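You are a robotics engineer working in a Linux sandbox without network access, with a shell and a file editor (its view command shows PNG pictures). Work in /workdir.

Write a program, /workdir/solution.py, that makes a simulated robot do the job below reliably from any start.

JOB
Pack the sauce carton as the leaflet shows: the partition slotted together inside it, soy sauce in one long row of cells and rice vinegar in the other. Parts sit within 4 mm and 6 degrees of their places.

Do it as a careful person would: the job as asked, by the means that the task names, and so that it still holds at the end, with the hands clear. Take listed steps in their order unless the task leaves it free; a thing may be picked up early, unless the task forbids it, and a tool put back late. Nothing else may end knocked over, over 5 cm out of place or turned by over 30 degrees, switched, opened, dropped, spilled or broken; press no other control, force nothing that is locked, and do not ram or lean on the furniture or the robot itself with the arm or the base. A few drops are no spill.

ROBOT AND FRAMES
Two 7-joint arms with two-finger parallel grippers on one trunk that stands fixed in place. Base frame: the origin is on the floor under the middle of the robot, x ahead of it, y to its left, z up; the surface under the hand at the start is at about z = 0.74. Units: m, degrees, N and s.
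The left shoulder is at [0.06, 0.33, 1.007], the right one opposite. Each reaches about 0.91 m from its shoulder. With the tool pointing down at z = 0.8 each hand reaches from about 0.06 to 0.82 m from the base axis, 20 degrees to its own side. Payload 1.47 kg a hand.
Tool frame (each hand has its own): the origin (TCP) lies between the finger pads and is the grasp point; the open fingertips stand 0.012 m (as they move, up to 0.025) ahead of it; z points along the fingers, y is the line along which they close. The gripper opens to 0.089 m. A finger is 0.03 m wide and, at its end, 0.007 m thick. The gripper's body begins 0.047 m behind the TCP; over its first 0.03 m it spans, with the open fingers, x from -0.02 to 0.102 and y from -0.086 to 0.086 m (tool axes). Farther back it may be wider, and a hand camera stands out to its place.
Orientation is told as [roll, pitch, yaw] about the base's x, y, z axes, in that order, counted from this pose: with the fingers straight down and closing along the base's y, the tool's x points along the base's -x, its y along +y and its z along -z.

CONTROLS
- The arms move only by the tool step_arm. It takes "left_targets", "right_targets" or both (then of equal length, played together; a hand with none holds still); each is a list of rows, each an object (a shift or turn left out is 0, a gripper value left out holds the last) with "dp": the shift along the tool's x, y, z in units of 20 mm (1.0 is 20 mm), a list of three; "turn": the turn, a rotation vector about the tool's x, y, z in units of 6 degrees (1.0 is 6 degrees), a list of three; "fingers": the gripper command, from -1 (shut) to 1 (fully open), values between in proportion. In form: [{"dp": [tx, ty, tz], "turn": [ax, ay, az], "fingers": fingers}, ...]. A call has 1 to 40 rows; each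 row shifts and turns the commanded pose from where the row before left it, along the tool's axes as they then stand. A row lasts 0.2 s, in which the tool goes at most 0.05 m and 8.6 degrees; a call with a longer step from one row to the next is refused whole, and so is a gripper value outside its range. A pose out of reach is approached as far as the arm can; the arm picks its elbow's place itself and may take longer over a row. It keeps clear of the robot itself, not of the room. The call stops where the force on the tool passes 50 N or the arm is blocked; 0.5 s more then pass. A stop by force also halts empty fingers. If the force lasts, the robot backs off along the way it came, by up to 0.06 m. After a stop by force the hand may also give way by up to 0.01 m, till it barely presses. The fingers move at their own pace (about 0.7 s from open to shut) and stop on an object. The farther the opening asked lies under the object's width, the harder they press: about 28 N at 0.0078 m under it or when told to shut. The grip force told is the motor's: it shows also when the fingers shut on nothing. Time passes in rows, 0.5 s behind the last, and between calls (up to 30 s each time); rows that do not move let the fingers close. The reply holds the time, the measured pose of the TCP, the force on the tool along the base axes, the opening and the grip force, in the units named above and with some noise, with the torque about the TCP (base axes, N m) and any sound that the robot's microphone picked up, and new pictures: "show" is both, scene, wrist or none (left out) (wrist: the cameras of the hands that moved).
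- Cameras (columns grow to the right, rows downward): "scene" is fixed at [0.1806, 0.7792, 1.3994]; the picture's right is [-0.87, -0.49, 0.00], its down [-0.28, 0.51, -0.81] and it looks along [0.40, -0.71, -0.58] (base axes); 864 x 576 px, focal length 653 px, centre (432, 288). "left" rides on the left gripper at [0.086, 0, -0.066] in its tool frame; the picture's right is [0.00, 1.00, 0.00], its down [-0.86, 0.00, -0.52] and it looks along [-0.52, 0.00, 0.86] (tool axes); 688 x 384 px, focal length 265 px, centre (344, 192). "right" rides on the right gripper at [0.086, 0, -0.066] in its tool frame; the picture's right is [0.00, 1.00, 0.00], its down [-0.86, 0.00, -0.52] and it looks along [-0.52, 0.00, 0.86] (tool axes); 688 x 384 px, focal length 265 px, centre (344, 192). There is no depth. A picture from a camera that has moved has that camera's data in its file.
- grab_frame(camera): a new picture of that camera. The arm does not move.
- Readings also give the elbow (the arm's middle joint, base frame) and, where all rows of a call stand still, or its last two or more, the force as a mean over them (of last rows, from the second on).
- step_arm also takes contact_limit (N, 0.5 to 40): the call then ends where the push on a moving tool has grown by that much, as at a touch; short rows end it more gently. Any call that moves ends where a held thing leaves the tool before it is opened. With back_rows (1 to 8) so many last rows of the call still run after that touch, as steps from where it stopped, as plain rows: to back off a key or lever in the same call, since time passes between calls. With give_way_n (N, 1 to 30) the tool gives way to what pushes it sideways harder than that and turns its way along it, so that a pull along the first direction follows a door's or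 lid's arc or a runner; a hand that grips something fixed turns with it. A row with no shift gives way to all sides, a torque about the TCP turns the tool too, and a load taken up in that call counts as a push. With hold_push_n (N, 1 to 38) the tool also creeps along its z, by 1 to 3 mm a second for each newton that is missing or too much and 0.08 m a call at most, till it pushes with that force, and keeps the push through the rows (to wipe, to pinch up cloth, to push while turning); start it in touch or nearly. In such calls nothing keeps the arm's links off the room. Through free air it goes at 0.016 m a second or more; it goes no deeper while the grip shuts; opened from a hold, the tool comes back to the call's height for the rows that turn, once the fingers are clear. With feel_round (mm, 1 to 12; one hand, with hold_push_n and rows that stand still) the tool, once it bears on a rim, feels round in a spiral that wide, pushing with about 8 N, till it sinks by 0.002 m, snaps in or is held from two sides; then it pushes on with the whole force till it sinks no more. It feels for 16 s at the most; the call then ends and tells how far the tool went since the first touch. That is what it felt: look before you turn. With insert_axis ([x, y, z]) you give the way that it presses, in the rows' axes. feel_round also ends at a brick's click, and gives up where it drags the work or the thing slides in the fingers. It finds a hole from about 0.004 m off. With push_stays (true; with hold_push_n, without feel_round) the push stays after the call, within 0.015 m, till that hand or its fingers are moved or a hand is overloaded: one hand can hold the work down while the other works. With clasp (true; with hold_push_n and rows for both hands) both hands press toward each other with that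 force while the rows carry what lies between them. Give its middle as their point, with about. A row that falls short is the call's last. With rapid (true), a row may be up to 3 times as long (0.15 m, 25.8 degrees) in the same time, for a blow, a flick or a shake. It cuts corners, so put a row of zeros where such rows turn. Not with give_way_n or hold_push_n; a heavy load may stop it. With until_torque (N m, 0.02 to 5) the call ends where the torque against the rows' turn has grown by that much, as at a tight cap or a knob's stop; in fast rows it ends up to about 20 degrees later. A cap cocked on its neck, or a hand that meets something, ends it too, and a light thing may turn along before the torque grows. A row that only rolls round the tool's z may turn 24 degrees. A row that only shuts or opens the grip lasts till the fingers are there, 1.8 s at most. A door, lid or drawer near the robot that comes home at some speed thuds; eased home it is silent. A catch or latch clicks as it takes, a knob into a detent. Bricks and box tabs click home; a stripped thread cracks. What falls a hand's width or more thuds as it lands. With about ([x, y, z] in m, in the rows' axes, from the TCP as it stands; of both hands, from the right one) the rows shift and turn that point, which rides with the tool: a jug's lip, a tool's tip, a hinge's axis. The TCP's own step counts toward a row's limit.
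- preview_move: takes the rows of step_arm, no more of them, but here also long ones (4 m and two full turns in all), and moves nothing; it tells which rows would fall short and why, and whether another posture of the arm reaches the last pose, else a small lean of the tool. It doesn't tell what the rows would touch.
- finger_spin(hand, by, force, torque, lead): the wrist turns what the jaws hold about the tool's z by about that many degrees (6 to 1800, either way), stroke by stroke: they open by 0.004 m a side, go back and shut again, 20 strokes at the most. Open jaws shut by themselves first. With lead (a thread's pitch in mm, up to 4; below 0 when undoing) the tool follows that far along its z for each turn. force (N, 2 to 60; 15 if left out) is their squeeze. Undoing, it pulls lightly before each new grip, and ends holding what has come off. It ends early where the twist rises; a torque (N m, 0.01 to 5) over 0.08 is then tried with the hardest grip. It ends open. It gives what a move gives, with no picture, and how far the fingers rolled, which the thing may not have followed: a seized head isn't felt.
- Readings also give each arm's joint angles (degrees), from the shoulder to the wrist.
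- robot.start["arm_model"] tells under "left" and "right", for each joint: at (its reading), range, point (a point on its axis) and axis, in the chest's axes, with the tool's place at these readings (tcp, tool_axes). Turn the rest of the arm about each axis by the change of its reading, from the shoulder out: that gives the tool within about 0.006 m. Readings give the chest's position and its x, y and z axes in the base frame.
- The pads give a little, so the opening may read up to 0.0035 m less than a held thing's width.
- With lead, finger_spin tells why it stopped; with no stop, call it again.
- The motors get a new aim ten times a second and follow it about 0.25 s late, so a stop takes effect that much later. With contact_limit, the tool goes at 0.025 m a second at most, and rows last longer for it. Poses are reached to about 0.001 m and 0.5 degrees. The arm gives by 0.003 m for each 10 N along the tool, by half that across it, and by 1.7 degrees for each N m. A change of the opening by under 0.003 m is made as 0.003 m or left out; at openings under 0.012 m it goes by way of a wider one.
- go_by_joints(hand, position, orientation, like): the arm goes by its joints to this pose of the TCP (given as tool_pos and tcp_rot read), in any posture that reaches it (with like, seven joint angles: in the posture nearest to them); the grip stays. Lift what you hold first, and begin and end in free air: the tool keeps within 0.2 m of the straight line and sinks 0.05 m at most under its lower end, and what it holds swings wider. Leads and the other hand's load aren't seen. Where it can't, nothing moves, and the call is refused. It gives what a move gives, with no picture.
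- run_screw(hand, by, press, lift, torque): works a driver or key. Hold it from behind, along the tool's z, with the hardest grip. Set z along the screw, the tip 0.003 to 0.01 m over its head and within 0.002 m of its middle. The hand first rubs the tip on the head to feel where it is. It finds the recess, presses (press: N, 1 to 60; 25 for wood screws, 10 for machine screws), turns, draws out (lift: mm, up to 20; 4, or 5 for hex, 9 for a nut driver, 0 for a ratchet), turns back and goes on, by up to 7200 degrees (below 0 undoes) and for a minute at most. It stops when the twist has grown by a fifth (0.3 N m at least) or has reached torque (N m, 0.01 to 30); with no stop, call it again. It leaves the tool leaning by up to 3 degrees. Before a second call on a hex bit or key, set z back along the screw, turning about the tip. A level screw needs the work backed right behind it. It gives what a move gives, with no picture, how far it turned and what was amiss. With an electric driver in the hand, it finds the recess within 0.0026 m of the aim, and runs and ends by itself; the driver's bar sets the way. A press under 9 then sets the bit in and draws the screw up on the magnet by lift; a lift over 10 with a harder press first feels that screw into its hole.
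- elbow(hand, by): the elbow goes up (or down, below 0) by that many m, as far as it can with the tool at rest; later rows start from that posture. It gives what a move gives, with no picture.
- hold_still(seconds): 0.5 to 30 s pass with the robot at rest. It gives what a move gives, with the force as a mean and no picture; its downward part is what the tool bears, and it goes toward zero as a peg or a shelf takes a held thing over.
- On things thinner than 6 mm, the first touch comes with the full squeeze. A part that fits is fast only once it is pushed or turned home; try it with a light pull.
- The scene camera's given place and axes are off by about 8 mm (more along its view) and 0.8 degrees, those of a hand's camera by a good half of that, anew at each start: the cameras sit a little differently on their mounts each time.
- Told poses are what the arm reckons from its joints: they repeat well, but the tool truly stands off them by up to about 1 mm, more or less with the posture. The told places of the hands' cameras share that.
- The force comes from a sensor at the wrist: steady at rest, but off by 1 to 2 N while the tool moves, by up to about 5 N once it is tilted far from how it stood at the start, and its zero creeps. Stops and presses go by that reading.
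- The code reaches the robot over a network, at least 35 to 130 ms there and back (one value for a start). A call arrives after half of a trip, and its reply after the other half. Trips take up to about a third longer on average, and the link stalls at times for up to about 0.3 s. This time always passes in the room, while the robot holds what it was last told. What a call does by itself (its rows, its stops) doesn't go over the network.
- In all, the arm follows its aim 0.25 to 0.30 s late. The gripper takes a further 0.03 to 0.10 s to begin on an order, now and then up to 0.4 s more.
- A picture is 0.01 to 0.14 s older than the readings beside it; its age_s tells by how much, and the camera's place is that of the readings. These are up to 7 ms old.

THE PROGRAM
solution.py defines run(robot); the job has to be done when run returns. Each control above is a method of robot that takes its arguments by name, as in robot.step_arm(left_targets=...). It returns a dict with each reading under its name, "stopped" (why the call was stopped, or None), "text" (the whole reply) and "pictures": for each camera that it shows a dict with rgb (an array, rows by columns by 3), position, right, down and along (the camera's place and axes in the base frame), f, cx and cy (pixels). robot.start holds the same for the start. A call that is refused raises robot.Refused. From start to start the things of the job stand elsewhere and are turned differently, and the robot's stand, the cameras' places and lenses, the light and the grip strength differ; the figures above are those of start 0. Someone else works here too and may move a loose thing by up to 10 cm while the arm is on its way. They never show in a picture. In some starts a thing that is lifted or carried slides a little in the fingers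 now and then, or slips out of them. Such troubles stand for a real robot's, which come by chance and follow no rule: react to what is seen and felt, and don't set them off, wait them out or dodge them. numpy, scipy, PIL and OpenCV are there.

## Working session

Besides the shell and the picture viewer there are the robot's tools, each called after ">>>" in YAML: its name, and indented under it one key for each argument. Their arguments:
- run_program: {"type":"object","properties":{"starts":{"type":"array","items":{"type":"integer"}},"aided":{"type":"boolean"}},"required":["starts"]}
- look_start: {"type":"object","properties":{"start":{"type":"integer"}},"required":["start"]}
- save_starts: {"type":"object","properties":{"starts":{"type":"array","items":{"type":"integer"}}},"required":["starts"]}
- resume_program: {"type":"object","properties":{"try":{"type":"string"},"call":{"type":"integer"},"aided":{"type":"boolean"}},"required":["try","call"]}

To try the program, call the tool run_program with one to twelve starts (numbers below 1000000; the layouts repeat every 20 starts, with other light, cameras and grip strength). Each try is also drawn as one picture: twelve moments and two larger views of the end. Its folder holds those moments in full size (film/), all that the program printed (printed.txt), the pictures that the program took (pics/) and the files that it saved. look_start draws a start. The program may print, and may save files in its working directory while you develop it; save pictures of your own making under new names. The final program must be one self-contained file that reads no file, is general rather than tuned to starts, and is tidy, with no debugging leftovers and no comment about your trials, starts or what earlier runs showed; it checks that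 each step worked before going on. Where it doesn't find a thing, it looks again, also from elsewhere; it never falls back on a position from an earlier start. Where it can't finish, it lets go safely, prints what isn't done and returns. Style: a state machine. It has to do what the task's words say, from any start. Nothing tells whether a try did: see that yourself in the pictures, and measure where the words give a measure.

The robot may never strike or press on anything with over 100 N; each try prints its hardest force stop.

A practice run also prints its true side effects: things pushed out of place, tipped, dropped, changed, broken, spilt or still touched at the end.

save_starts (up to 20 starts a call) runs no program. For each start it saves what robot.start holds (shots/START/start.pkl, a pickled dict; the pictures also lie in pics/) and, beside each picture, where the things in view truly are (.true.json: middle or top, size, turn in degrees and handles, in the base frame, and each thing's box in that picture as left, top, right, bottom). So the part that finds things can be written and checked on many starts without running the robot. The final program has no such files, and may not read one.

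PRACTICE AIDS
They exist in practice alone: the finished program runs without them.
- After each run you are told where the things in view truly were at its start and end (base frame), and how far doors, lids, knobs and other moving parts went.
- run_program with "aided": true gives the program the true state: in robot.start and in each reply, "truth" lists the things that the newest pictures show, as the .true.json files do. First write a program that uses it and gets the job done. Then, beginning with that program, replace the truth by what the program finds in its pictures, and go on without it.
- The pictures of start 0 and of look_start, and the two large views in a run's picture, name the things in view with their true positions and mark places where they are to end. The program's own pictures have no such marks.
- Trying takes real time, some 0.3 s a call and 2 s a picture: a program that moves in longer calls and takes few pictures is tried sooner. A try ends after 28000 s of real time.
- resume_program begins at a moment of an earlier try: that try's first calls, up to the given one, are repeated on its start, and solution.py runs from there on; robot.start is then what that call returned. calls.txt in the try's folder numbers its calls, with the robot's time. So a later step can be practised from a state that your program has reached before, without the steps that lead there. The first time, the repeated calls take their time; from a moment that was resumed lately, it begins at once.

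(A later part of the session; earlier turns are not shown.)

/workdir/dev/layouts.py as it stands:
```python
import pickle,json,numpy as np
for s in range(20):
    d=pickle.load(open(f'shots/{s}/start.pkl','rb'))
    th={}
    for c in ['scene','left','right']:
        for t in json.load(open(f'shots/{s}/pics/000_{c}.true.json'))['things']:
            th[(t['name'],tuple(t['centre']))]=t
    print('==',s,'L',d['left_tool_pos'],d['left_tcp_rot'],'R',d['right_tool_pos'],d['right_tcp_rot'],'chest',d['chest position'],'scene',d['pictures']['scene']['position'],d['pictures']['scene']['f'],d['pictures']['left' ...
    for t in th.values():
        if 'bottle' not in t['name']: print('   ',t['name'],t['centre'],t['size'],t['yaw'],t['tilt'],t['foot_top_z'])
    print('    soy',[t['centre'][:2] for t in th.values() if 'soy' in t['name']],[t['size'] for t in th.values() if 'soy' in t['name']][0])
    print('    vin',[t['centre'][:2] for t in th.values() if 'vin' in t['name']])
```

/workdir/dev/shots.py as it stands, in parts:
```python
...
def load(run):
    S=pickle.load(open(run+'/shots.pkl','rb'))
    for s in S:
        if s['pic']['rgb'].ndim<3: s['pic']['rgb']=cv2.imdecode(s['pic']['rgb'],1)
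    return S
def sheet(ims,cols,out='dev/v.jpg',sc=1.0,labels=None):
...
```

```bash
cd /workdir; cat dev/src/c_world.py dev/src/e_plan.py dev/aided1.py; cat dev/shots.py
```

```text
# ----------------------------------------------------------------------------------
# What is on the table, and what a hand may run into
# ----------------------------------------------------------------------------------
BOTTLE_PROFILE = np.array([[0.000, 0.0240], [0.075, 0.0240], [0.090, 0.0215], [0.108, 0.0150],
                           [0.120, 0.0125], [0.128, CAP_RADIUS], [0.150, CAP_RADIUS]])
LEAFLET = np.array([0.420, 0.193, 0.265])    # width, and the depth and height of its slope


@dataclass(eq=False)
class Part:
    """A strip or a bottle. Its frame stands in the middle of its foot, z up, and for a
    strip x along its length. `seat` is its place in the carton's frame once it is in."""
    kind: str
    frame: Frame
    seat: np.ndarray = None
    tries: int = 0

    @property
    def is_strip(self):
        return self.kind in STRIP_LENGTH

    @property
    def size(self):
        return np.array([STRIP_LENGTH[self.kind], CARD, STRIP_HEIGHT])

    def balls(self):
        """Balls (x, y, z, radius) in its own frame that together stand for its shape."""
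        if self.is_strip:
            half = STRIP_LENGTH[self.kind] / 2 - CARD
            return np.array([[x, 0, z, CARD] for x in np.linspace(-half, half, 9)
                             for z in np.linspace(CARD, STRIP_HEIGHT - CARD, 4)])
        foot = [[*(0.018 * heading(a))[:2], 0.006, 0.006] for a in range(0, 360, 45)]
        return np.array(foot + [[0, 0, z, BOTTLE_RADIUS] for z in (0.024, 0.05, 0.075)])

    def distance(self, points):
        if self.is_strip:
            return box_distance(points, self.frame, self.size)
        local = self.frame.to_local(points)
        side = np.hypot(local[:, 0], local[:, 1]) - np.interp(local[:, 2], *BOTTLE_PROFILE.T)
        end = np.abs(local[:, 2] - BOTTLE_HEIGHT / 2) - BOTTLE_HEIGHT / 2
        return np.hypot(np.maximum(side, 0), np.maximum(end, 0)) + np.minimum(np.maximum(side, end), 0)


def box_distance(points, foot, size):
    """The signed distance from a box whose bottom face is centred on the frame `foot`."""
    over = np.abs(foot.to_local(points) - size[2] / 2 * UP) - size / 2
    return np.linalg.norm(np.maximum(over, 0), axis=1) + np.minimum(over.max(axis=1), 0)


def carton_walls(carton):
    length, width, height = CARTON
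    return ([(carton @ upright([0, side * (width - CARD) / 2, 0]), np.array([length, CARD, height]))
             for side in (1, -1)]
            + [(carton @ upright([side * (length - CARD) / 2, 0, 0]), np.array([CARD, width, height]))
               for side in (1, -1)])


def leaflet_board(leaflet):
    """The slanted board as a box; the leaflet's frame is on its front foot, y to its back."""
    slope = np.degrees(np.arctan2(LEAFLET[1], LEAFLET[2]))
    return (leaflet @ Frame(np.zeros(3), turned(roll=-slope)),
            np.array([LEAFLET[0], 0.006, np.hypot(*LEAFLET[1:])]))


def gripper_balls(opening):
    """Balls (x, y, z, radius) in the tool frame that stand for the gripper and its camera."""
    half = opening / 2
    tip = 0.025 - 0.013 * (opening / FULL_OPENING) ** 2
    finger = [[x, half + r, tip - back, r] for x in (-0.011, 0, 0.011)
              for back, r in ((0.004, 0.004), (0.014, 0.005), (0.026, 0.006), (0.038, 0.007))]
    links = [[x, half + 0.014, tip - 0.052, 0.011] for x in (-0.008, 0.008)]
    links += [[0, 0.028 + 0.7 * half, tip - 0.076, 0.021], [0, 0.038 + 0.5 * half, -0.075, 0.026],
              [0, 0.018, -0.105, 0.040], [0, 0.018, -0.140, 0.040]]
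    side = np.array(finger + links)
    rest = [[0.094, 0, -0.079, 0.028], [0.065, 0, -0.110, 0.020], [-0.060, 0, -0.135, 0.030],
            [0, 0, -0.190, 0.050], [0, 0, -0.250, 0.065]]
    return np.vstack([side, side * [1, -1, 1, 1], rest])


def moved_balls(frame, balls):
    return np.column_stack([frame.to_world(balls[:, :3]), balls[:, 3]])


@dataclass
class World:
    carton: Frame = None
    holder: Frame = None
    leaflet: Frame = None
    parts: list = field(default_factory=list)

    def loose(self, kind):
        return [part for part in self.parts if part.kind == kind and part.seat is None]

    def packed(self, *kinds):
        return [part for part in self.parts if part.seat is not None and (not kinds or part.kind in kinds)]

    def move_carton(self, carton):
        """Take in a new place of the carton; what is packed goes with it."""
        if self.carton is not None:
            carton = upright(carton.p, self.carton.yaw + wrap(carton.yaw - self.carton.yaw, 180))
            for part in self.packed():
                part.frame = carton @ self.carton.inverse() @ part.frame
        self.carton = carton

    def boxes(self):
        boxes = carton_walls(self.carton) if self.carton else []
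        if self.holder:
            boxes.append((self.holder, HOLDER))
        if self.leaflet:
            boxes.append(leaflet_board(self.leaflet))
        return boxes

    def clearance(self, balls, without=()):
        """The smallest gap between these balls and anything on the table."""
        points = balls[:, :3]
        distances = [points[:, 2] - TABLE]
        distances += [box_distance(points, *box) for box in self.boxes()]
        distances += [part.distance(points) for part in self.parts if part not in without]
        return float((np.min(distances, axis=0) - balls[:, 3]).min())

    def clearance_along(self, poses, balls, without=()):
        steps = [poses[0]] + waypoints(poses, 0.012, 6.0)
        return self.clearance(np.vstack([moved_balls(pose.frame, balls) for pose in steps]), without)


def seats(kind):
    """The places of this kind of part in the carton's frame."""
    if kind == "long":
        return [np.array([0, 0, CARD])]
    if kind == "short":
        return [np.array([k * CELL[0], 0, CARD]) for k in (0, 1, -1)]
    row = 0.5 if kind == "soy" else -0.5
    return [np.array([k * CELL[0], row * CELL[1], CARD]) for k in (-1.5, -0.5, 0.5, 1.5)]


# ----------------------------------------------------------------------------------
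# Planning
# ----------------------------------------------------------------------------------
STRIP_GRIP = STRIP_HEIGHT - 0.008        # the tool point's height on a strip
BOTTLE_GRIP = BOTTLE_HEIGHT - 0.010      # and on a bottle
PARTITION_TOP = TABLE + CARD + STRIP_HEIGHT
WINDS = (180, 150, 210, 120, 240, 90, 270, 60, 300)


def highest(arm, pose, z):
    """The pose raised to z, or as near to that as the arm reaches."""
    while z > pose.p[2] and arm.slack(pose.at_height(z)) < 0:
        z -= 0.01
    return pose.at_height(max(z, pose.p[2]))


def route(world, arm, start, goal, balls, without=()):
    """The lowest path from start to goal (up, across, down) that is in reach and keeps
    the balls, given in the tool frame, clear of everything; None if there is none."""
    ends = min(world.clearance(moved_balls(pose.frame, balls), without) for pose in (start, goal))
    wanted = min(0.014, ends - 0.001)
    middle = start.toward(goal, 0.5)
    inward = unit(at_height(arm.shoulder - middle.p, 0))
    across = np.cross(UP, unit(at_height(goal.p - start.p, 0)))
    detours = [None, 0.08 * inward, 0.09 * across, -0.09 * across, 0.18 * inward, -0.12 * inward]
    for detour in detours:
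        for z in max(start.p[2], goal.p[2]) + np.array([0, 0.02, 0.045, 0.075, 0.11, 0.15, 0.2]):
            via = [] if detour is None else [middle.shifted(detour).at_height(z)]
            path = [start, highest(arm, start, z), *via, highest(arm, goal, z), goal]
            path = [start] + [b for a, b in zip(path, path[1:]) if not same_pose(a, b)]
            if len(path) == 1:
                return [goal]
            steps = waypoints(path, 0.04, 15.0)
            lowest_slack = min(0.0, arm.slack(start))
            if (all(arm.slack(pose) >= lowest_slack for pose in steps)
                    and world.clearance_along(path, balls, without) >= wanted):
                return path[1:]
    return None


def same_pose(a, b):
    return np.linalg.norm(a.p - b.p) < 1e-5 and abs(a.yaw - b.yaw) + abs(a.pitch - b.pitch) < 1e-3


def open_width(part):
    return 0.030 if part.is_strip else 0.050


def grasps(arm, part, frame, pitch):
    """The poses in which the arm could hold this part, standing upright at `frame`."""
    if part.is_strip:
        point = frame.p + STRIP_GRIP * UP
        poses = [arm.unwound(Pose(point, frame.yaw + flip, pitch)) for flip in (0, 180)]
        return sorted(poses, key=lambda pose: abs(arm.wind(pose) - 180))
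    point = frame.p + BOTTLE_GRIP * UP
    return [Pose(point, arm.yaw_for(point, wind), pitch) for wind in WINDS]


def is_free(world, arm, pose, rise, opening, part):
    """Whether the hand can come down to this pose from `rise` above it."""
    above = pose.shifted(rise * UP)
    return (min(arm.slack(pose), arm.slack(above)) >= 0.004
            and world.clearance_along([above, pose], gripper_balls(opening), [part]) >= 0.003)


@dataclass
class Carry:
    """A way to take a part to a place: the hand's poses at both ends."""
    arm: Arm
    pick: Pose
    place: Pose


def hover_rise(part, target):
    """How far over its place a part is held before it goes in."""
    clear = TABLE + CARTON[2] if part.kind == "long" else PARTITION_TOP
    return clear + 0.016 - target.p[2]


def plan_carry(world, arms, part, target, pitches=(0, 15, 25, 33, 40)):
    """The least tilted grasp with which an arm can take the part to the target frame."""
    lift = 0.05
    rise = hover_rise(part, target)
    stop_short = 0.036 if part.kind == "short" else 0.0
    release = 0.016 if part.is_strip else 0.040
    for pitch, arm in itertools.product(pitches, arms):
        picks = [pose for pose in grasps(arm, part, part.frame, pitch)
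                 if is_free(world, arm, pose, 0.07, open_width(part), part)][:2]
        if not picks:
            continue
        places = [pose for pose in grasps(arm, part, target, pitch)
                  if is_free(world, arm, pose.shifted(stop_short * UP), rise - stop_short, release, part)][:2]
        for pick, place in itertools.product(picks, places):
            balls = np.vstack([gripper_balls(0.03), moved_balls(pick.frame.inverse() @ part.frame, part.balls())])
            if route(world, arm, pick.shifted(lift * UP), place.shifted(rise * UP), balls, [part]):
                return Carry(arm, pick, place)
    return None


import pickle
def run(robot):
    L,R=Arm(robot,'left'),Arm(robot,'right')
    log=open('log.txt','w'); shots=[]
    def P(*a): print(*a,file=log,flush=True)
    W=World(); state={'truth':robot.start['truth'],'last':robot.start}
    KIND={'long partition strip':'long','short partition strip':'short','soy sauce bottle':'soy','rice vinegar bottle':'vinegar'}
    def frame(t): return upright(np.array(t['centre'])-t['size'][2]/2*UP,t['yaw'])
    def update(T,add=False):
        for t in T:
            if t['name']=='open sauce carton':
                f=upright(at_height(t['centre'],TABLE),t['yaw'])
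                if W.carton is not None and gap(f.p,W.carton.p)>0.006: P('   MOVED carton',np.round(f.p-W.carton.p,3),wrap(f.yaw-W.carton.yaw,180))
                W.move_carton(f)
            elif t['name']=='strip holder':
                f=frame(t)
                if W.holder is not None and gap(f.p,W.holder.p)>0.004: P('   MOVED holder',np.round(f.p-W.holder.p,3))
                W.holder=f
            elif t['name']=='leaflet':
                f=upright(at_height(t['centre'],TABLE),t['yaw'])@upright([0,-0.0965,0])
                if W.leaflet is not None and gap(f.p,W.leaflet.p)>0.004: P('   MOVED leaflet',np.round(f.p-W.leaflet.p,3))
                W.leaflet=f
        for name,k in KIND.items():
            ts=[t for t in T if t['name']==name]; ps=[p for p in W.parts if p.kind==k]
            pairs=sorted([(np.linalg.norm(frame(t).p-p.frame.p),i,j) for i,t in enumerate(ts) for j,p in enumerate(ps)]); ui=set();uj=set()
            for d,i,j in pairs:
                if i in ui or j in uj or (add and d>0.01): continue
                ui.add(i);uj.add(j)
                if d>0.005 and ps[j] is not state.get('held'): P('   MOVED',k,np.round(ps[j].frame.p,3),np.round(frame(ts[i]).p-ps[j].frame.p,3),ts[i]['tilt'],'hand',np.round(state['arm'].tool.p,3))
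                ps[j].frame=frame(ts[i]); ps[j].t=ts[i]
            for i,t in enumerate(ts):
                if i not in ui and add: p=Part(k,frame(t)); p.t=t; W.parts.append(p)
    def shot(arm,tag,add=False,cam=None):
        r=robot.grab_frame(camera=cam or arm.side); state['arm']=arm
        pic=dict(r['pictures'][cam or arm.side])
        shots.append(dict(cam=cam or arm.side,tag=tag,pic=pic,truth=r['truth'],p=arm.tool.p,R=arm.tool.R,w=arm.opening)); update(r['truth'],add)
    def go(arm,*poses,**k):
        state['arm']=arm
        try: return arm.go(*poses,**k)
        finally:
            h=state.get('held')
            if h is not None: h.frame=arm.tool@state['rel']
            update(arm.reading['truth'])
            extra=[l for l in arm.reading['text'].split('\n') if not l.startswith(('left','right','chest','t:','stop'))]
            if extra: P('     text',extra)
            if h is not None:
                v=arm.tool.to_local(h.t['centre'])*1e3
                if np.abs(v-state['v']).max()>1.7 or abs(h.t['tilt']-state['tilt'])>1.5: P('     SLIDE t',arm.reading['t'],'z',round(arm.tool.p[2],3),state['phase'],np.round(v-state['v'],1),'tilt',h.t['tilt'],'w',arm.opening,arm.read('grasp_force'))
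                state['v']=v; state['tilt']=h.t['tilt']
    def travel(arm,goal,opening=None,load=None):
        b=gripper_balls(max(arm.opening,opening or 0))
        if load: b=np.vstack([b,moved_balls(state['rel'],load.balls())])
        r=route(W,arm,arm.aim,goal,b,[load])
        if r is None: raise Setback('no route')
        go(arm,*r,opening=opening)
    def park(a):
        p=np.array([0.30,a.sign*0.50,1.10]); travel(a,Pose(p,a.yaw_for(p,180)))
    def campose(a,target,wind,pitch,dist,row=0.0):
        y=a.yaw_for(target,wind); F=Pose(np.zeros(3),y,pitch).frame
        ray=F.R@unit(np.array([-0.517,0,0.856])+row*np.array([-0.856,0,-0.517]))
        return Pose(target-dist*ray-F.R@[0.086,0,-0.066],y,pitch)
    update(robot.start['truth'],True); state['arm']=L
    for a in (L,R):
        p=np.array([0.30,a.sign*0.50,1.10]); a.go(highest(a,a.aim,1.10),Pose(p,a.yaw_for(p,180)))
    shot(L,'scene',True,'scene')
    for a,pts in ((R,[(0.46,-0.46),(0.72,-0.36),(0.50,-0.10)]),(L,[(0.52,0.38),(0.70,0.12),(0.45,0.02)])):
        for x,y in pts:
            a.go(campose(a,np.array([x,y,TABLE]),180,31,0.47)); shot(a,'survey',True)
        n=0
        for wind,pitch,dist in ((75,12,0.27),(180,20,0.25),(285,12,0.27)):
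            for pull in (0,0.04,0.08,0.12):
                q=campose(a,W.carton.p+0.066*UP,wind,pitch,dist,-0.15); q=q.shifted(pull*unit(at_height(a.shoulder-q.p,0)))
                if a.slack(q)>0 and W.clearance(moved_balls(q.frame,gripper_balls(0.089)))>0.02:
                    try: travel(a,q); shot(a,'carton',True)
                    except Setback as e: P('view',e)
                    break
        if a is L:
            for wind,pitch,dist in ((180,20,0.27),(95,15,0.25)):
                q=campose(a,W.holder.p+0.09*UP,wind,pitch,dist,-0.15)
                if a.slack(q)>0:
                    try: travel(a,q); shot(a,'holder',True)
                    except Setback as e: P('view',e)
        else: park(a)
    P('found',[(k,len(W.loose(k))) for k in KIND.values()],W.leaflet is not None,W.holder is not None)
    if W.carton.R[:2,1]@np.array([1.0,0.4])<0: W.carton=W.carton@upright([0,0,0],180)
    cur=L; nshots=0
    def tgt(kind,seat): return W.carton@upright(seat,90 if kind=='short' else 0)
    for kind in ('long','short','soy','vinegar'):
        S=seats(kind)
        if kind in('soy','vinegar'): S.sort(key=lambda s:-gap(W.carton.to_world(s),R.shoulder))
        for seat in S:
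            for attempt in range(3):
                plan=None
                for arms in ([L],) if kind in STRIP_LENGTH else ([R],[L]):
                    for part in sorted(W.loose(kind),key=lambda p:gap(p.frame.p,W.carton.p)):
                        if part.t['tilt']>8 or part.tries>2: continue
                        plan=plan_carry(W,arms,part,tgt(kind,seat))
                        if plan: break
                    if plan: break
                if not plan: P(kind,seat,'NO PLAN'); break
                a=plan.arm; part.tries+=1
                P(kind,np.round(seat[:2],3),a.side,'pitch',plan.pick.pitch,'winds',round(a.wind(plan.pick)),round(a.wind(plan.place)),'t',a.reading['t'])
                try:
                    if a is not cur: park(cur); cur=a
                    p0=part.frame.p
                    travel(a,plan.pick.shifted(0.07*UP),open_width(part)); shot(a,'above '+kind)
                    if gap(p0,part.frame.p)>0.003: continue
                    go(a,a.corrected(plan.pick.shifted(0.04*UP)),speed=0.1)
                    if gap(p0,part.frame.p)>0.003: P('  late move'); continue
                    if go(a,a.corrected(plan.pick),touch=8): raise Setback('touch on way down')
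                    a.set_fingers(0); shot(a,'gripped '+kind)
                    state.update(held=part,rel=a.tool.inverse()@part.frame,v=a.tool.to_local(part.t['centre'])*1e3,tilt=part.t['tilt'],phase='lift')
                    for dz in (0.012,0.025,0.05): go(a,plan.pick.shifted(dz*UP),speed=0.04)
                    state['phase']='carry'
                    rise=hover_rise(part,tgt(kind,seat)); c0=W.carton
                    travel(a,plan.place.shifted(rise*UP),load=part); shot(a,'hover '+kind)
                    state['phase']='insert'
                    if gap(c0.p,W.carton.p)>0.003:
                        pl=[q for q in grasps(a,part,tgt(kind,seat),plan.pick.pitch) if a.slack(q.shifted(rise*UP))>0]
                        plan.place=min(pl,key=lambda q:abs(q.yaw-a.aim.yaw)); travel(a,plan.place.shifted(rise*UP),load=part)
                    goal=replace(plan.place,p=at_height(tgt(kind,seat).p,plan.place.p[2]))
                    for off in (0,0.0015,-0.0015,0.003,-0.003):
                        g=goal.shifted(off*heading(goal.yaw))
                        a.settle(g.shifted((rise-0.008)*UP))
                        hit=go(a,a.corrected(g.shifted(-0.004*UP)),touch=2.5 if part.is_strip else 4)
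                        short=a.tool.p[2]-g.p[2]; P('   in: off',off,hit,round(short,4))
                        if short<(0.048 if kind=='short' else 0.035): break
                        go(a,g.shifted(rise*UP),speed=0.05)
                    state['held']=None
                    a.set_fingers(0.016 if part.is_strip else 0.04); part.frame=tgt(kind,seat); part.seat=seat
                    go(a,highest(a,a.aim,0.90 if part.is_strip else 0.95),speed=0.08); shot(a,'placed '+kind)
                    e=tgt(kind,seat).to_local(part.frame.p); P('   end',np.round(e*1e3,1),round(wrap(part.frame.yaw-tgt(kind,seat).yaw,180)) if part.is_strip else '',part.t['tilt'])
                    break
                except Setback as e:
                    P('   SETBACK',e,'t',a.reading['t'],np.round(a.tool.p,3),'w',a.opening,state.get('phase'))
                    held=state.get('held'); a.reading=robot.hold_still(seconds=2.0); shot(a,'setback'); state['held']=None
                    P('     part now',part.t['centre'],part.t['tilt'],'was',np.round(p0,3),a.opening)
                    a.set_fingers(open_width(part))
                    try: go(a,highest(a,a.aim,max(a.aim.p[2],0.97)))
                    except Setback as e: P('   ',e)
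                    shot(a,'setback2'); P('     part now',part.t['centre'],part.t['tilt'])
    try:
        q=campose(cur,W.carton.p+0.12*UP,180,31,0.27); travel(cur,q); shot(cur,'final'); park(cur)
    except Setback as e: P(e)
    shot(cur,'final',cam='scene')
    for s in shots: s['pic']['rgb']=cv2.imencode('.png',s['pic']['rgb'])[1]
    pickle.dump(shots,open('shots.pkl','wb'))
import pickle,cv2,numpy as np,glob
def load(run):
    S=pickle.load(open(run+'/shots.pkl','rb'))
    for s in S:
        if s['pic']['rgb'].ndim<3: s['pic']['rgb']=cv2.imdecode(s['pic']['rgb'],1)
    return S
def sheet(ims,cols,out='dev/v.jpg',sc=1.0,labels=None):
    o=[]
    for i,im in enumerate(ims):
        im=cv2.resize(np.ascontiguousarray(im[:,:,::-1]),None,fx=sc,fy=sc,interpolation=cv2.INTER_CUBIC)
        if labels: cv2.putText(im,str(labels[i]),(5,15),0,0.5,(255,255,255),1)
        o.append(im)
    H=max(i.shape[0] for i in o);W=max(i.shape[1] for i in o)
    o=[cv2.copyMakeBorder(i,0,H-i.shape[0],0,W-i.shape[1],0) for i in o]
    while len(o)%cols: o.append(np.zeros_like(o[0]))
    cv2.imwrite(out,np.vstack([np.hstack(o[i:i+cols]) for i in range(0,len(o),cols)]),[cv2.IMWRITE_JPEG_QUALITY,90])
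```

View /workdir/start0/pics/000_scene.png

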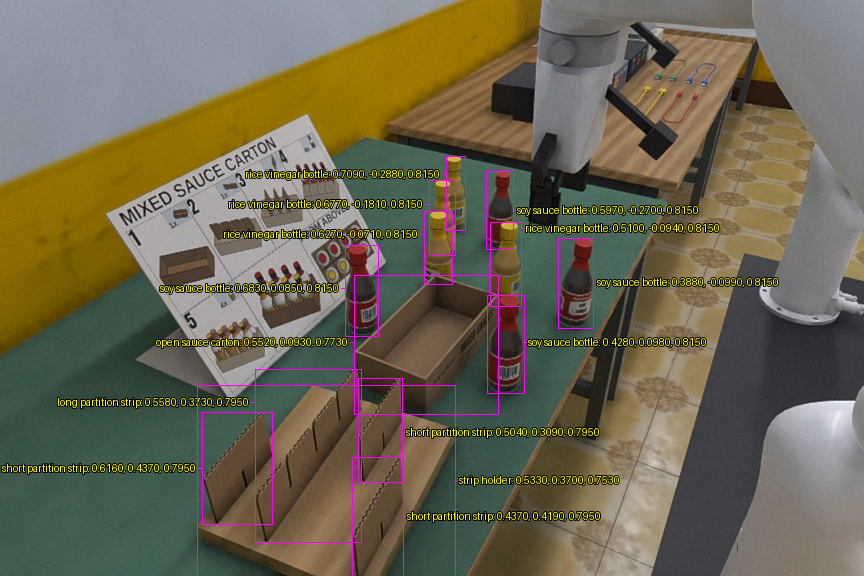

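```bash
cd /workdir; cat solution.py | tail -40; cat > /tmp/a.py <<'E'
import sys; sys.path.insert(0,'dev')
from shots import *
S=load('runs/007_start1')
print([(i,s['cam'],s['tag']) for i,s in enumerate(S)])
sheet([s['pic']['rgb'] for s in S[1:19]],3,sc=0.8,labels=[f"{i+1} {s['cam']} {s['tag']}" for i,s in enumerate(S[1:19])])
E
python /tmp/a.py; python dev/layouts.py | head -80
```

```text
import numpy as np
def run(robot):
    log=open('log.txt','w')
    def tilt(r): return [t for t in r['truth'] if 'long' in t['name']][0]['tilt']
    F=lambda w:2*w/0.0888-1
    for w in [0.007,0.006,0.0055,0.0065,0.005]*4:
        r=robot.step_arm(left_targets=[{'fingers':F(w)}]); a=[tilt(r)]; w1=r['left_width']; t=r['t']
        r=robot.hold_still(seconds=1.5); a.append(tilt(r))
        r=robot.step_arm(left_targets=[{'dp':[0,0,-0.25]}]*8); a.append(tilt(r))
        for i in range(4): a.append(tilt(robot.hold_still(seconds=0.5+0.13*i)))
        print(w,w1,a,file=log)
        if a[-1]>10: break
        robot.step_arm(left_targets=[{'fingers':F(0.03)}])
        robot.step_arm(left_targets=[{'dp':[0,0,1.0]}]*2)
        robot.step_arm(left_targets=[{'fingers':-1}])
        robot.step_arm(left_targets=[{'dp':[0,0,-0.25]}]*2)
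        r=robot.step_arm(left_targets=[{'dp':[0,0,0.25]}]*3,contact_limit=2.5)
        print('  z',r['left_tool_pos'],r['left_ft_force'],end=' ',file=log)
[(0, 'scene', 'scene'), (1, 'right', 'survey'), (2, 'right', 'survey'), (3, 'right', 'survey'), (4, 'right', 'carton'), (5, 'right', 'carton'), (6, 'right', 'carton'), (7, 'left', 'survey'), (8, 'left', 'survey'), (9, 'left', 'survey'), (10, 'left', 'carton'), (11, 'left', 'carton'), (12, 'left', 'carton'), (13, 'left', 'holder'), (14, 'left', 'holder'), (15, 'left', 'above long'), (16, 'left', 'gripped long'), (17, 'left', 'hover long'), (18, 'left', 'placed long'), (19, 'left', 'above short'), (20, 'left', 'gripped short'), (21, 'left', 'hover short'), (22, 'left', 'placed short'), (23, 'left', 'above short'), (24, 'left', 'gripped short'), (25, 'left', 'hover short'), (26, 'left', 'placed short'), (27, 'left', 'above short'), (28, 'left', 'gripped short'), (29, 'left', 'hover short'), (30, 'left', 'placed short'), (31, 'right', 'above soy'), (32, 'right', 'gripped soy'), (33, 'right', 'setback'), (34, 'right', 'setback2'), (35, 'right', 'setback'), (36, 'right', 'setback2'), (37, 'right', 'above soy'), (38, 'right', 'gripped soy'), (39, 'right', 'hover soy'), (40, 'right', 'placed soy'), (41, 'right', 'above soy'), (42, 'right', 'gripped soy'), (43, 'right', 'hover soy'), (44, 'right', 'placed soy'), (45, 'right', 'above soy'), (46, 'right', 'gripped soy'), (47, 'right', 'setback'), (48, 'right', 'setback2'), (49, 'left', 'above vinegar'), (50, 'left', 'gripped vinegar'), (51, 'left', 'setback'), (52, 'left', 'setback2'), (53, 'left', 'above vinegar'), (54, 'left', 'gripped vinegar'), (55, 'left', 'hover vinegar'), (56, 'left', 'setback'), (57, 'left', 'setback2'), (58, 'right', 'setback'), (59, 'right', 'setback2'),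 (60, 'right', 'setback'), (61, 'right', 'setback2'), (62, 'right', 'above vinegar'), (63, 'right', 'gripped vinegar'), (64, 'right', 'hover vinegar'), (65, 'right', 'placed vinegar'), (66, 'right', 'above vinegar'), (67, 'right', 'gripped vinegar'), (68, 'right', 'hover vinegar'), (69, 'right', 'placed vinegar'), (70, 'right', 'final'), (71, 'scene', 'final')]
== 0 L [0.3659, 0.1378, 1.0779] [0.0, 0.0, -0.1] R [0.4278, -0.1788, 1.0787] [-0.2, -0.2, -0.1] chest [0.0001, 0.0001, 1.0069] scene [0.1806 0.7792 1.3994] 653.3 264.7 264.7
    open sauce carton [0.552, 0.093, 0.773] [0.229, 0.117, 0.066] -92.0 0 [0.74, 0.806]
    long partition strip [0.558, 0.373, 0.795] [0.219, 0.004, 0.09] -84.0 0 [0.75, 0.84]
    short partition strip [0.504, 0.309, 0.795] [0.107, 0.004, 0.09] -84.0 0 [0.75, 0.84]
    short partition strip [0.616, 0.437, 0.795] [0.107, 0.004, 0.09] -84.0 0 [0.75, 0.84]
    short partition strip [0.437, 0.419, 0.795] [0.107, 0.004, 0.09] -84.0 0 [0.75, 0.84]
    strip holder [0.533, 0.37, 0.753] [0.25, 0.215, 0.026] -84.0 0 [0.74, 0.766]
    soy [[0.683, 0.085], [0.597, -0.27], [0.388, -0.099], [0.428, 0.098]] [0.048, 0.048, 0.15]
    vin [[0.677, -0.181], [0.51, -0.094], [0.709, -0.288], [0.627, -0.071]]
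== 1 L [0.43, 0.1714, 1.0573] [0.1, 0.0, 0.0] R [0.5487, -0.2747, 1.0009] [0.0, 0.0, 0.1] chest [-0.0, 0.0, 1.0067] scene [ 0.0817 -0.7382  1.2041] 719.0 264.7 264.7
    open sauce carton [0.627, 0.09, 0.773] [0.229, 0.117, 0.066] 77.0 0 [0.74, 0.806]
    long partition strip [0.562, 0.368, 0.795] [0.219, 0.004, 0.09] -92.0 0 [0.75, 0.84]
    short partition strip [0.5, 0.311, 0.795] [0.107, 0.004, 0.09] -92.0 0 [0.75, 0.84]
    short partition strip [0.629, 0.424, 0.795] [0.107, 0.004, 0.09] -92.0 0 [0.75, 0.84]
    short partition strip [0.449, 0.429, 0.795] [0.107, 0.004, 0.09] -92.0 0 [0.75, 0.84]
    strip holder [0.537, 0.368, 0.753] [0.25, 0.215, 0.026] -92.0 0 [0.74, 0.766]
    soy [[0.482, -0.005], [0.472, -0.266], [0.593, -0.191], [0.415, -0.407]] [0.048, 0.048, 0.15]
    vin [[0.563, -0.108], [0.818, -0.315], [0.661, -0.271], [0.71, -0.144]]
== 2 L [0.3906, 0.0267, 1.0497] [0.0, -0.1, 0.0] R [0.4293, -0.3732, 1.0141] [0.0, 0.0, 0.0] chest [-0.0002, -0.0, 1.0069] scene [0.2934 0.6596 1.454 ] 627.0 264.7 264.7
    open sauce carton [0.39, -0.095, 0.773] [0.229, 0.117, 0.066] -143.0 0 [0.74, 0.806]
    long partition strip [0.522, 0.229, 0.795] [0.219, 0.004, 0.09] -75.0 0 [0.75, 0.84]
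    short partition strip [0.478, 0.158, 0.795] [0.107, 0.004, 0.09] -75.0 0 [0.75, 0.84]
    short partition strip [0.57, 0.302, 0.795] [0.107, 0.004, 0.09] -75.0 0 [0.75, 0.84]
    short partition strip [0.396, 0.256, 0.795] [0.107, 0.004, 0.09] -75.0 0 [0.75, 0.84]
    strip holder [0.497, 0.223, 0.753] [0.25, 0.215, 0.026] -75.0 0 [0.74, 0.766]
    soy [[0.565, -0.191], [0.518, -0.345], [0.353, -0.499], [0.41, -0.327]] [0.048, 0.048, 0.15]
    vin [[0.651, -0.332], [0.427, -0.526], [0.571, -0.49], [0.296, -0.343]]
== 3 L [0.3807, 0.0919, 1.0686] [0.0, 0.0, 0.0] R [0.3788, -0.3107, 1.0675] [0.0, 0.0, 0.1] chest [-0.0001, -0.0, 1.0069] scene [-0.0412 -1.1803  2.0332] 791.3 264.7 264.7
    open sauce carton [0.593, 0.008, 0.773] [0.229, 0.117, 0.066] -100.0 0 [0.74, 0.806]
    long partition strip [0.56, 0.354, 0.795] [0.219, 0.004, 0.09] -67.0 0 [0.75, 0.84]
    short partition strip [0.527, 0.277, 0.795] [0.107, 0.004, 0.09] -67.0 0 [0.75, 0.84]
    short partition strip [0.597, 0.432, 0.795] [0.107, 0.004, 0.09] -67.0 0 [0.75, 0.84]
    short partition strip [0.431, 0.363, 0.795] [0.107, 0.004, 0.09] -67.0 0 [0.75, 0.84]
    strip holder [0.537, 0.344, 0.753] [0.25, 0.215, 0.026] -67.0 0 [0.74, 0.766]
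    soy [[0.396, -0.247], [0.764, -0.321], [0.465, -0.124], [0.446, -0.33]] [0.048, 0.048, 0.15]
    vin [[0.71, -0.464], [0.402, 0.004], [0.6, -0.214], [0.451, -0.489]]
== 4 L [0.4335, 0.1619, 1.0401] [0.0, 0.0, 0.0] R [0.4173, -0.2004, 1.0745] [-0.1, -0.1, 0.1] chest [0.0001, -0.0002, 1.0069] scene [ 0.4627 -0.6654  1.565 ] 691.5 264.7 264.7
    open sauce carton [0.578, 0.069, 0.773] [0.229, 0.117, 0.066] -90.0 0 [0.74, 0.806]
    long partition strip [0.576, 0.372, 0.795] [0.219, 0.004, 0.09] -82.0 0 [0.75, 0.84]
    short partition strip [0.525, 0.307, 0.795] [0.107, 0.004, 0.09] -82.0 0 [0.75, 0.84]
    short partition strip [0.633, 0.438, 0.795] [0.107, 0.004, 0.09] -82.0 0 [0.75, 0.84]
    short partition strip [0.454, 0.414, 0.795] [0.107, 0.004, 0.09] -82.0 0 [0.75, 0.84]
    strip holder [0.552, 0.369, 0.753] [0.25, 0.215, 0.026] -82.0 0 [0.74, 0.766]
    soy [[0.444, 0.006], [0.702, -0.224], [0.516, -0.166], [0.61, -0.134]] [0.048, 0.048, 0.15]
    vin [[0.869, -0.349], [0.702, 0.023], [0.432, -0.085], [0.716, -0.076]]
== 5 L [0.4888, 0.0796, 1.1031] [-0.1, -0.2, 0.1] R [0.4921, -0.3267, 1.0086] [0.1, 0.0, 0.1] chest [0.0001, -0.0, 1.007] scene [0.6078 0.6475 1.5163] 585.9 264.7 264.7
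    open sauce carton [0.656, 0.025, 0.773] [0.229, 0.117, 0.066] -11.0 0 [0.74, 0.806]
    long partition strip [0.645, 0.254, 0.795] [0.219, 0.004, 0.09] -87.0 0 [0.75, 0.84]
    short partition strip [0.588, 0.193, 0.795] [0.107, 0.004, 0.09] -87.0 0 [0.75, 0.84]
    short partition strip [0.707, 0.315, 0.795] [0.107, 0.004, 0.09] -87.0 0 [0.75, 0.84]
    short partition strip [0.527, 0.306, 0.795] [0.107, 0.004, 0.09] -87.0 0 [0.75, 0.84]
    strip holder [0.62, 0.252, 0.753] [0.25, 0.215, 0.026] -87.0 0 [0.74, 0.766]
    soy [[0.675, -0.556], [0.491, -0.511], [0.89, -0.286], [0.471, 0.013]] [0.048, 0.048, 0.15]
    vin [[0.729, -0.323], [0.538, -0.333], [0.655, -0.13], [0.637, -0.306]]
== 6 L [0.3856, 0.0687, 1.0638] [0.0, 0.0, 0.0] R [0.41, -0.2146, 1.0695] [-0.1, 0.0, 0.0] chest [0.0, -0.0001, 1.007] scene [0.0097 0.7218 1.39  ] 791.3 264.7 264.7
    open sauce carton [0.473, -0.037, 0.773] [0.229, 0.117, 0.066] -1.0 0 [0.74, 0.806]
    long partition strip [0.54, 0.362, 0.795] [0.219, 0.004, 0.09] -88.0 0 [0.75, 0.84]
    short partition strip [0.482, 0.302, 0.795] [0.107, 0.004, 0.09] -88.0 0 [0.75, 0.84]
    short partition strip [0.603, 0.422, 0.795] [0.107, 0.004, 0.09] -88.0 0 [0.75, 0.84]
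    short partition strip [0.423, 0.416, 0.795] [0.107, 0.004, 0.09] -88.0 0 [0.75, 0.84]
    strip holder [0.515, 0.361, 0.753] [0.25, 0.215, 0.026] -88.0 0 [0.74, 0.766]
    soy [[0.378, 0.163], [0.589, -0.318], [0.423, -0.45], [0.547, -0.181]] [0.048, 0.048, 0.15]
    vin [[0.387, -0.16], [0.643, 0.073], [0.647, -0.178], [0.521, -0.429]]
== 7 L [0.447, 0.1212, 1.0537] [0.1, -0.1, 0.1] R [0.4263, -0.18, 1.0154] [0.0, 0.0, 0.1] chest [0.0, 0.0001, 1.007] scene [0.053  0.744  1.4188] 637.1 264.7 264.7
    open sauce carton [0.536, 0.033, 0.773] [0.229, 0.117, 0.066] -65.0 0 [0.74, 0.806]
    long partition strip [0.445, 0.366, 0.795] [0.219, 0.004, 0.09] -98.0 0 [0.75, 0.84]
    short partition strip [0.378, 0.317, 0.795] [0.107, 0.004, 0.09] -98.0 0 [0.75, 0.84]
    short partition strip [0.517, 0.415, 0.795] [0.107, 0.004, 0.09] -98.0 0 [0.75, 0.84]
    short partition strip [0.339, 0.439, 0.795] [0.107, 0.004, 0.09] -98.0 0 [0.75, 0.84]
    strip holder [0.42, 0.369, 0.753] [0.25, 0.215, 0.026] -98.0 0 [0.74, 0.766]
    leaflet [0.772, -0.042, 0.873] [0.42, 0.193, 0.265] -90.0 0 [0.74, 1.005]
    soy [[0.625, -0.192], [0.324, -0.255], [0.356, -0.402], [0.387, 0.085]] [0.048, 0.048, 0.15]
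    vin [[0.532, -0.205], [0.36, 0.003], [0.597, -0.295], [0.386, -0.137]]
== 8 L [0.3826, 0.0842, 1.1017] [0.0, 0.0, 0.1] R [0.4366, -0.3274, 1.0615] [0.0, 0.0, 0.1] chest [-0.0001, 0.0001, 1.0071] scene [-0.1954 -0.9041  2.2809] 791.3 264.7 264.7
    open sauce carton [0.542, -0.072, 0.773] [0.229, 0.117, 0.066] -77.0 0 [0.74, 0.806]
    long partition strip [0.591, 0.228, 0.795] [0.219, 0.004, 0.09] -100.0 0 [0.75, 0.84]
    short partition strip [0.522, 0.182, 0.795] [0.107, 0.004, 0.09] -100.0 0 [0.75, 0.84]
    short partition strip [0.665, 0.274, 0.795] [0.107, 0.004, 0.09] -100.0 0 [0.75, 0.84]
    short partition strip [0.488, 0.305, 0.795] [0.107, 0.004, 0.09] -100.0 0 [0.75, 0.84]
    strip holder [0.567, 0.233, 0.753] [0.25, 0.215, 0.026] -100.0 0 [0.74, 0.766]Traceback (most recent call last):
  File "/workdir/dev/layouts.py", line 10, in <module>
    if 'bottle' not in t['name']: print('   ',t['name'],t['centre'],t['size'],t['yaw'],t['tilt'],t['foot_top_z'])
                                  ~~~~~^^^^^^^^^^^^^^^^^^^^^^^^^^^^^^^^^^^^^^^^^^^^^^^^^^^^^^^^^^^^^^^^^^^^^^^^^^
BrokenPipeError: [Errno 32] Broken pipe
```

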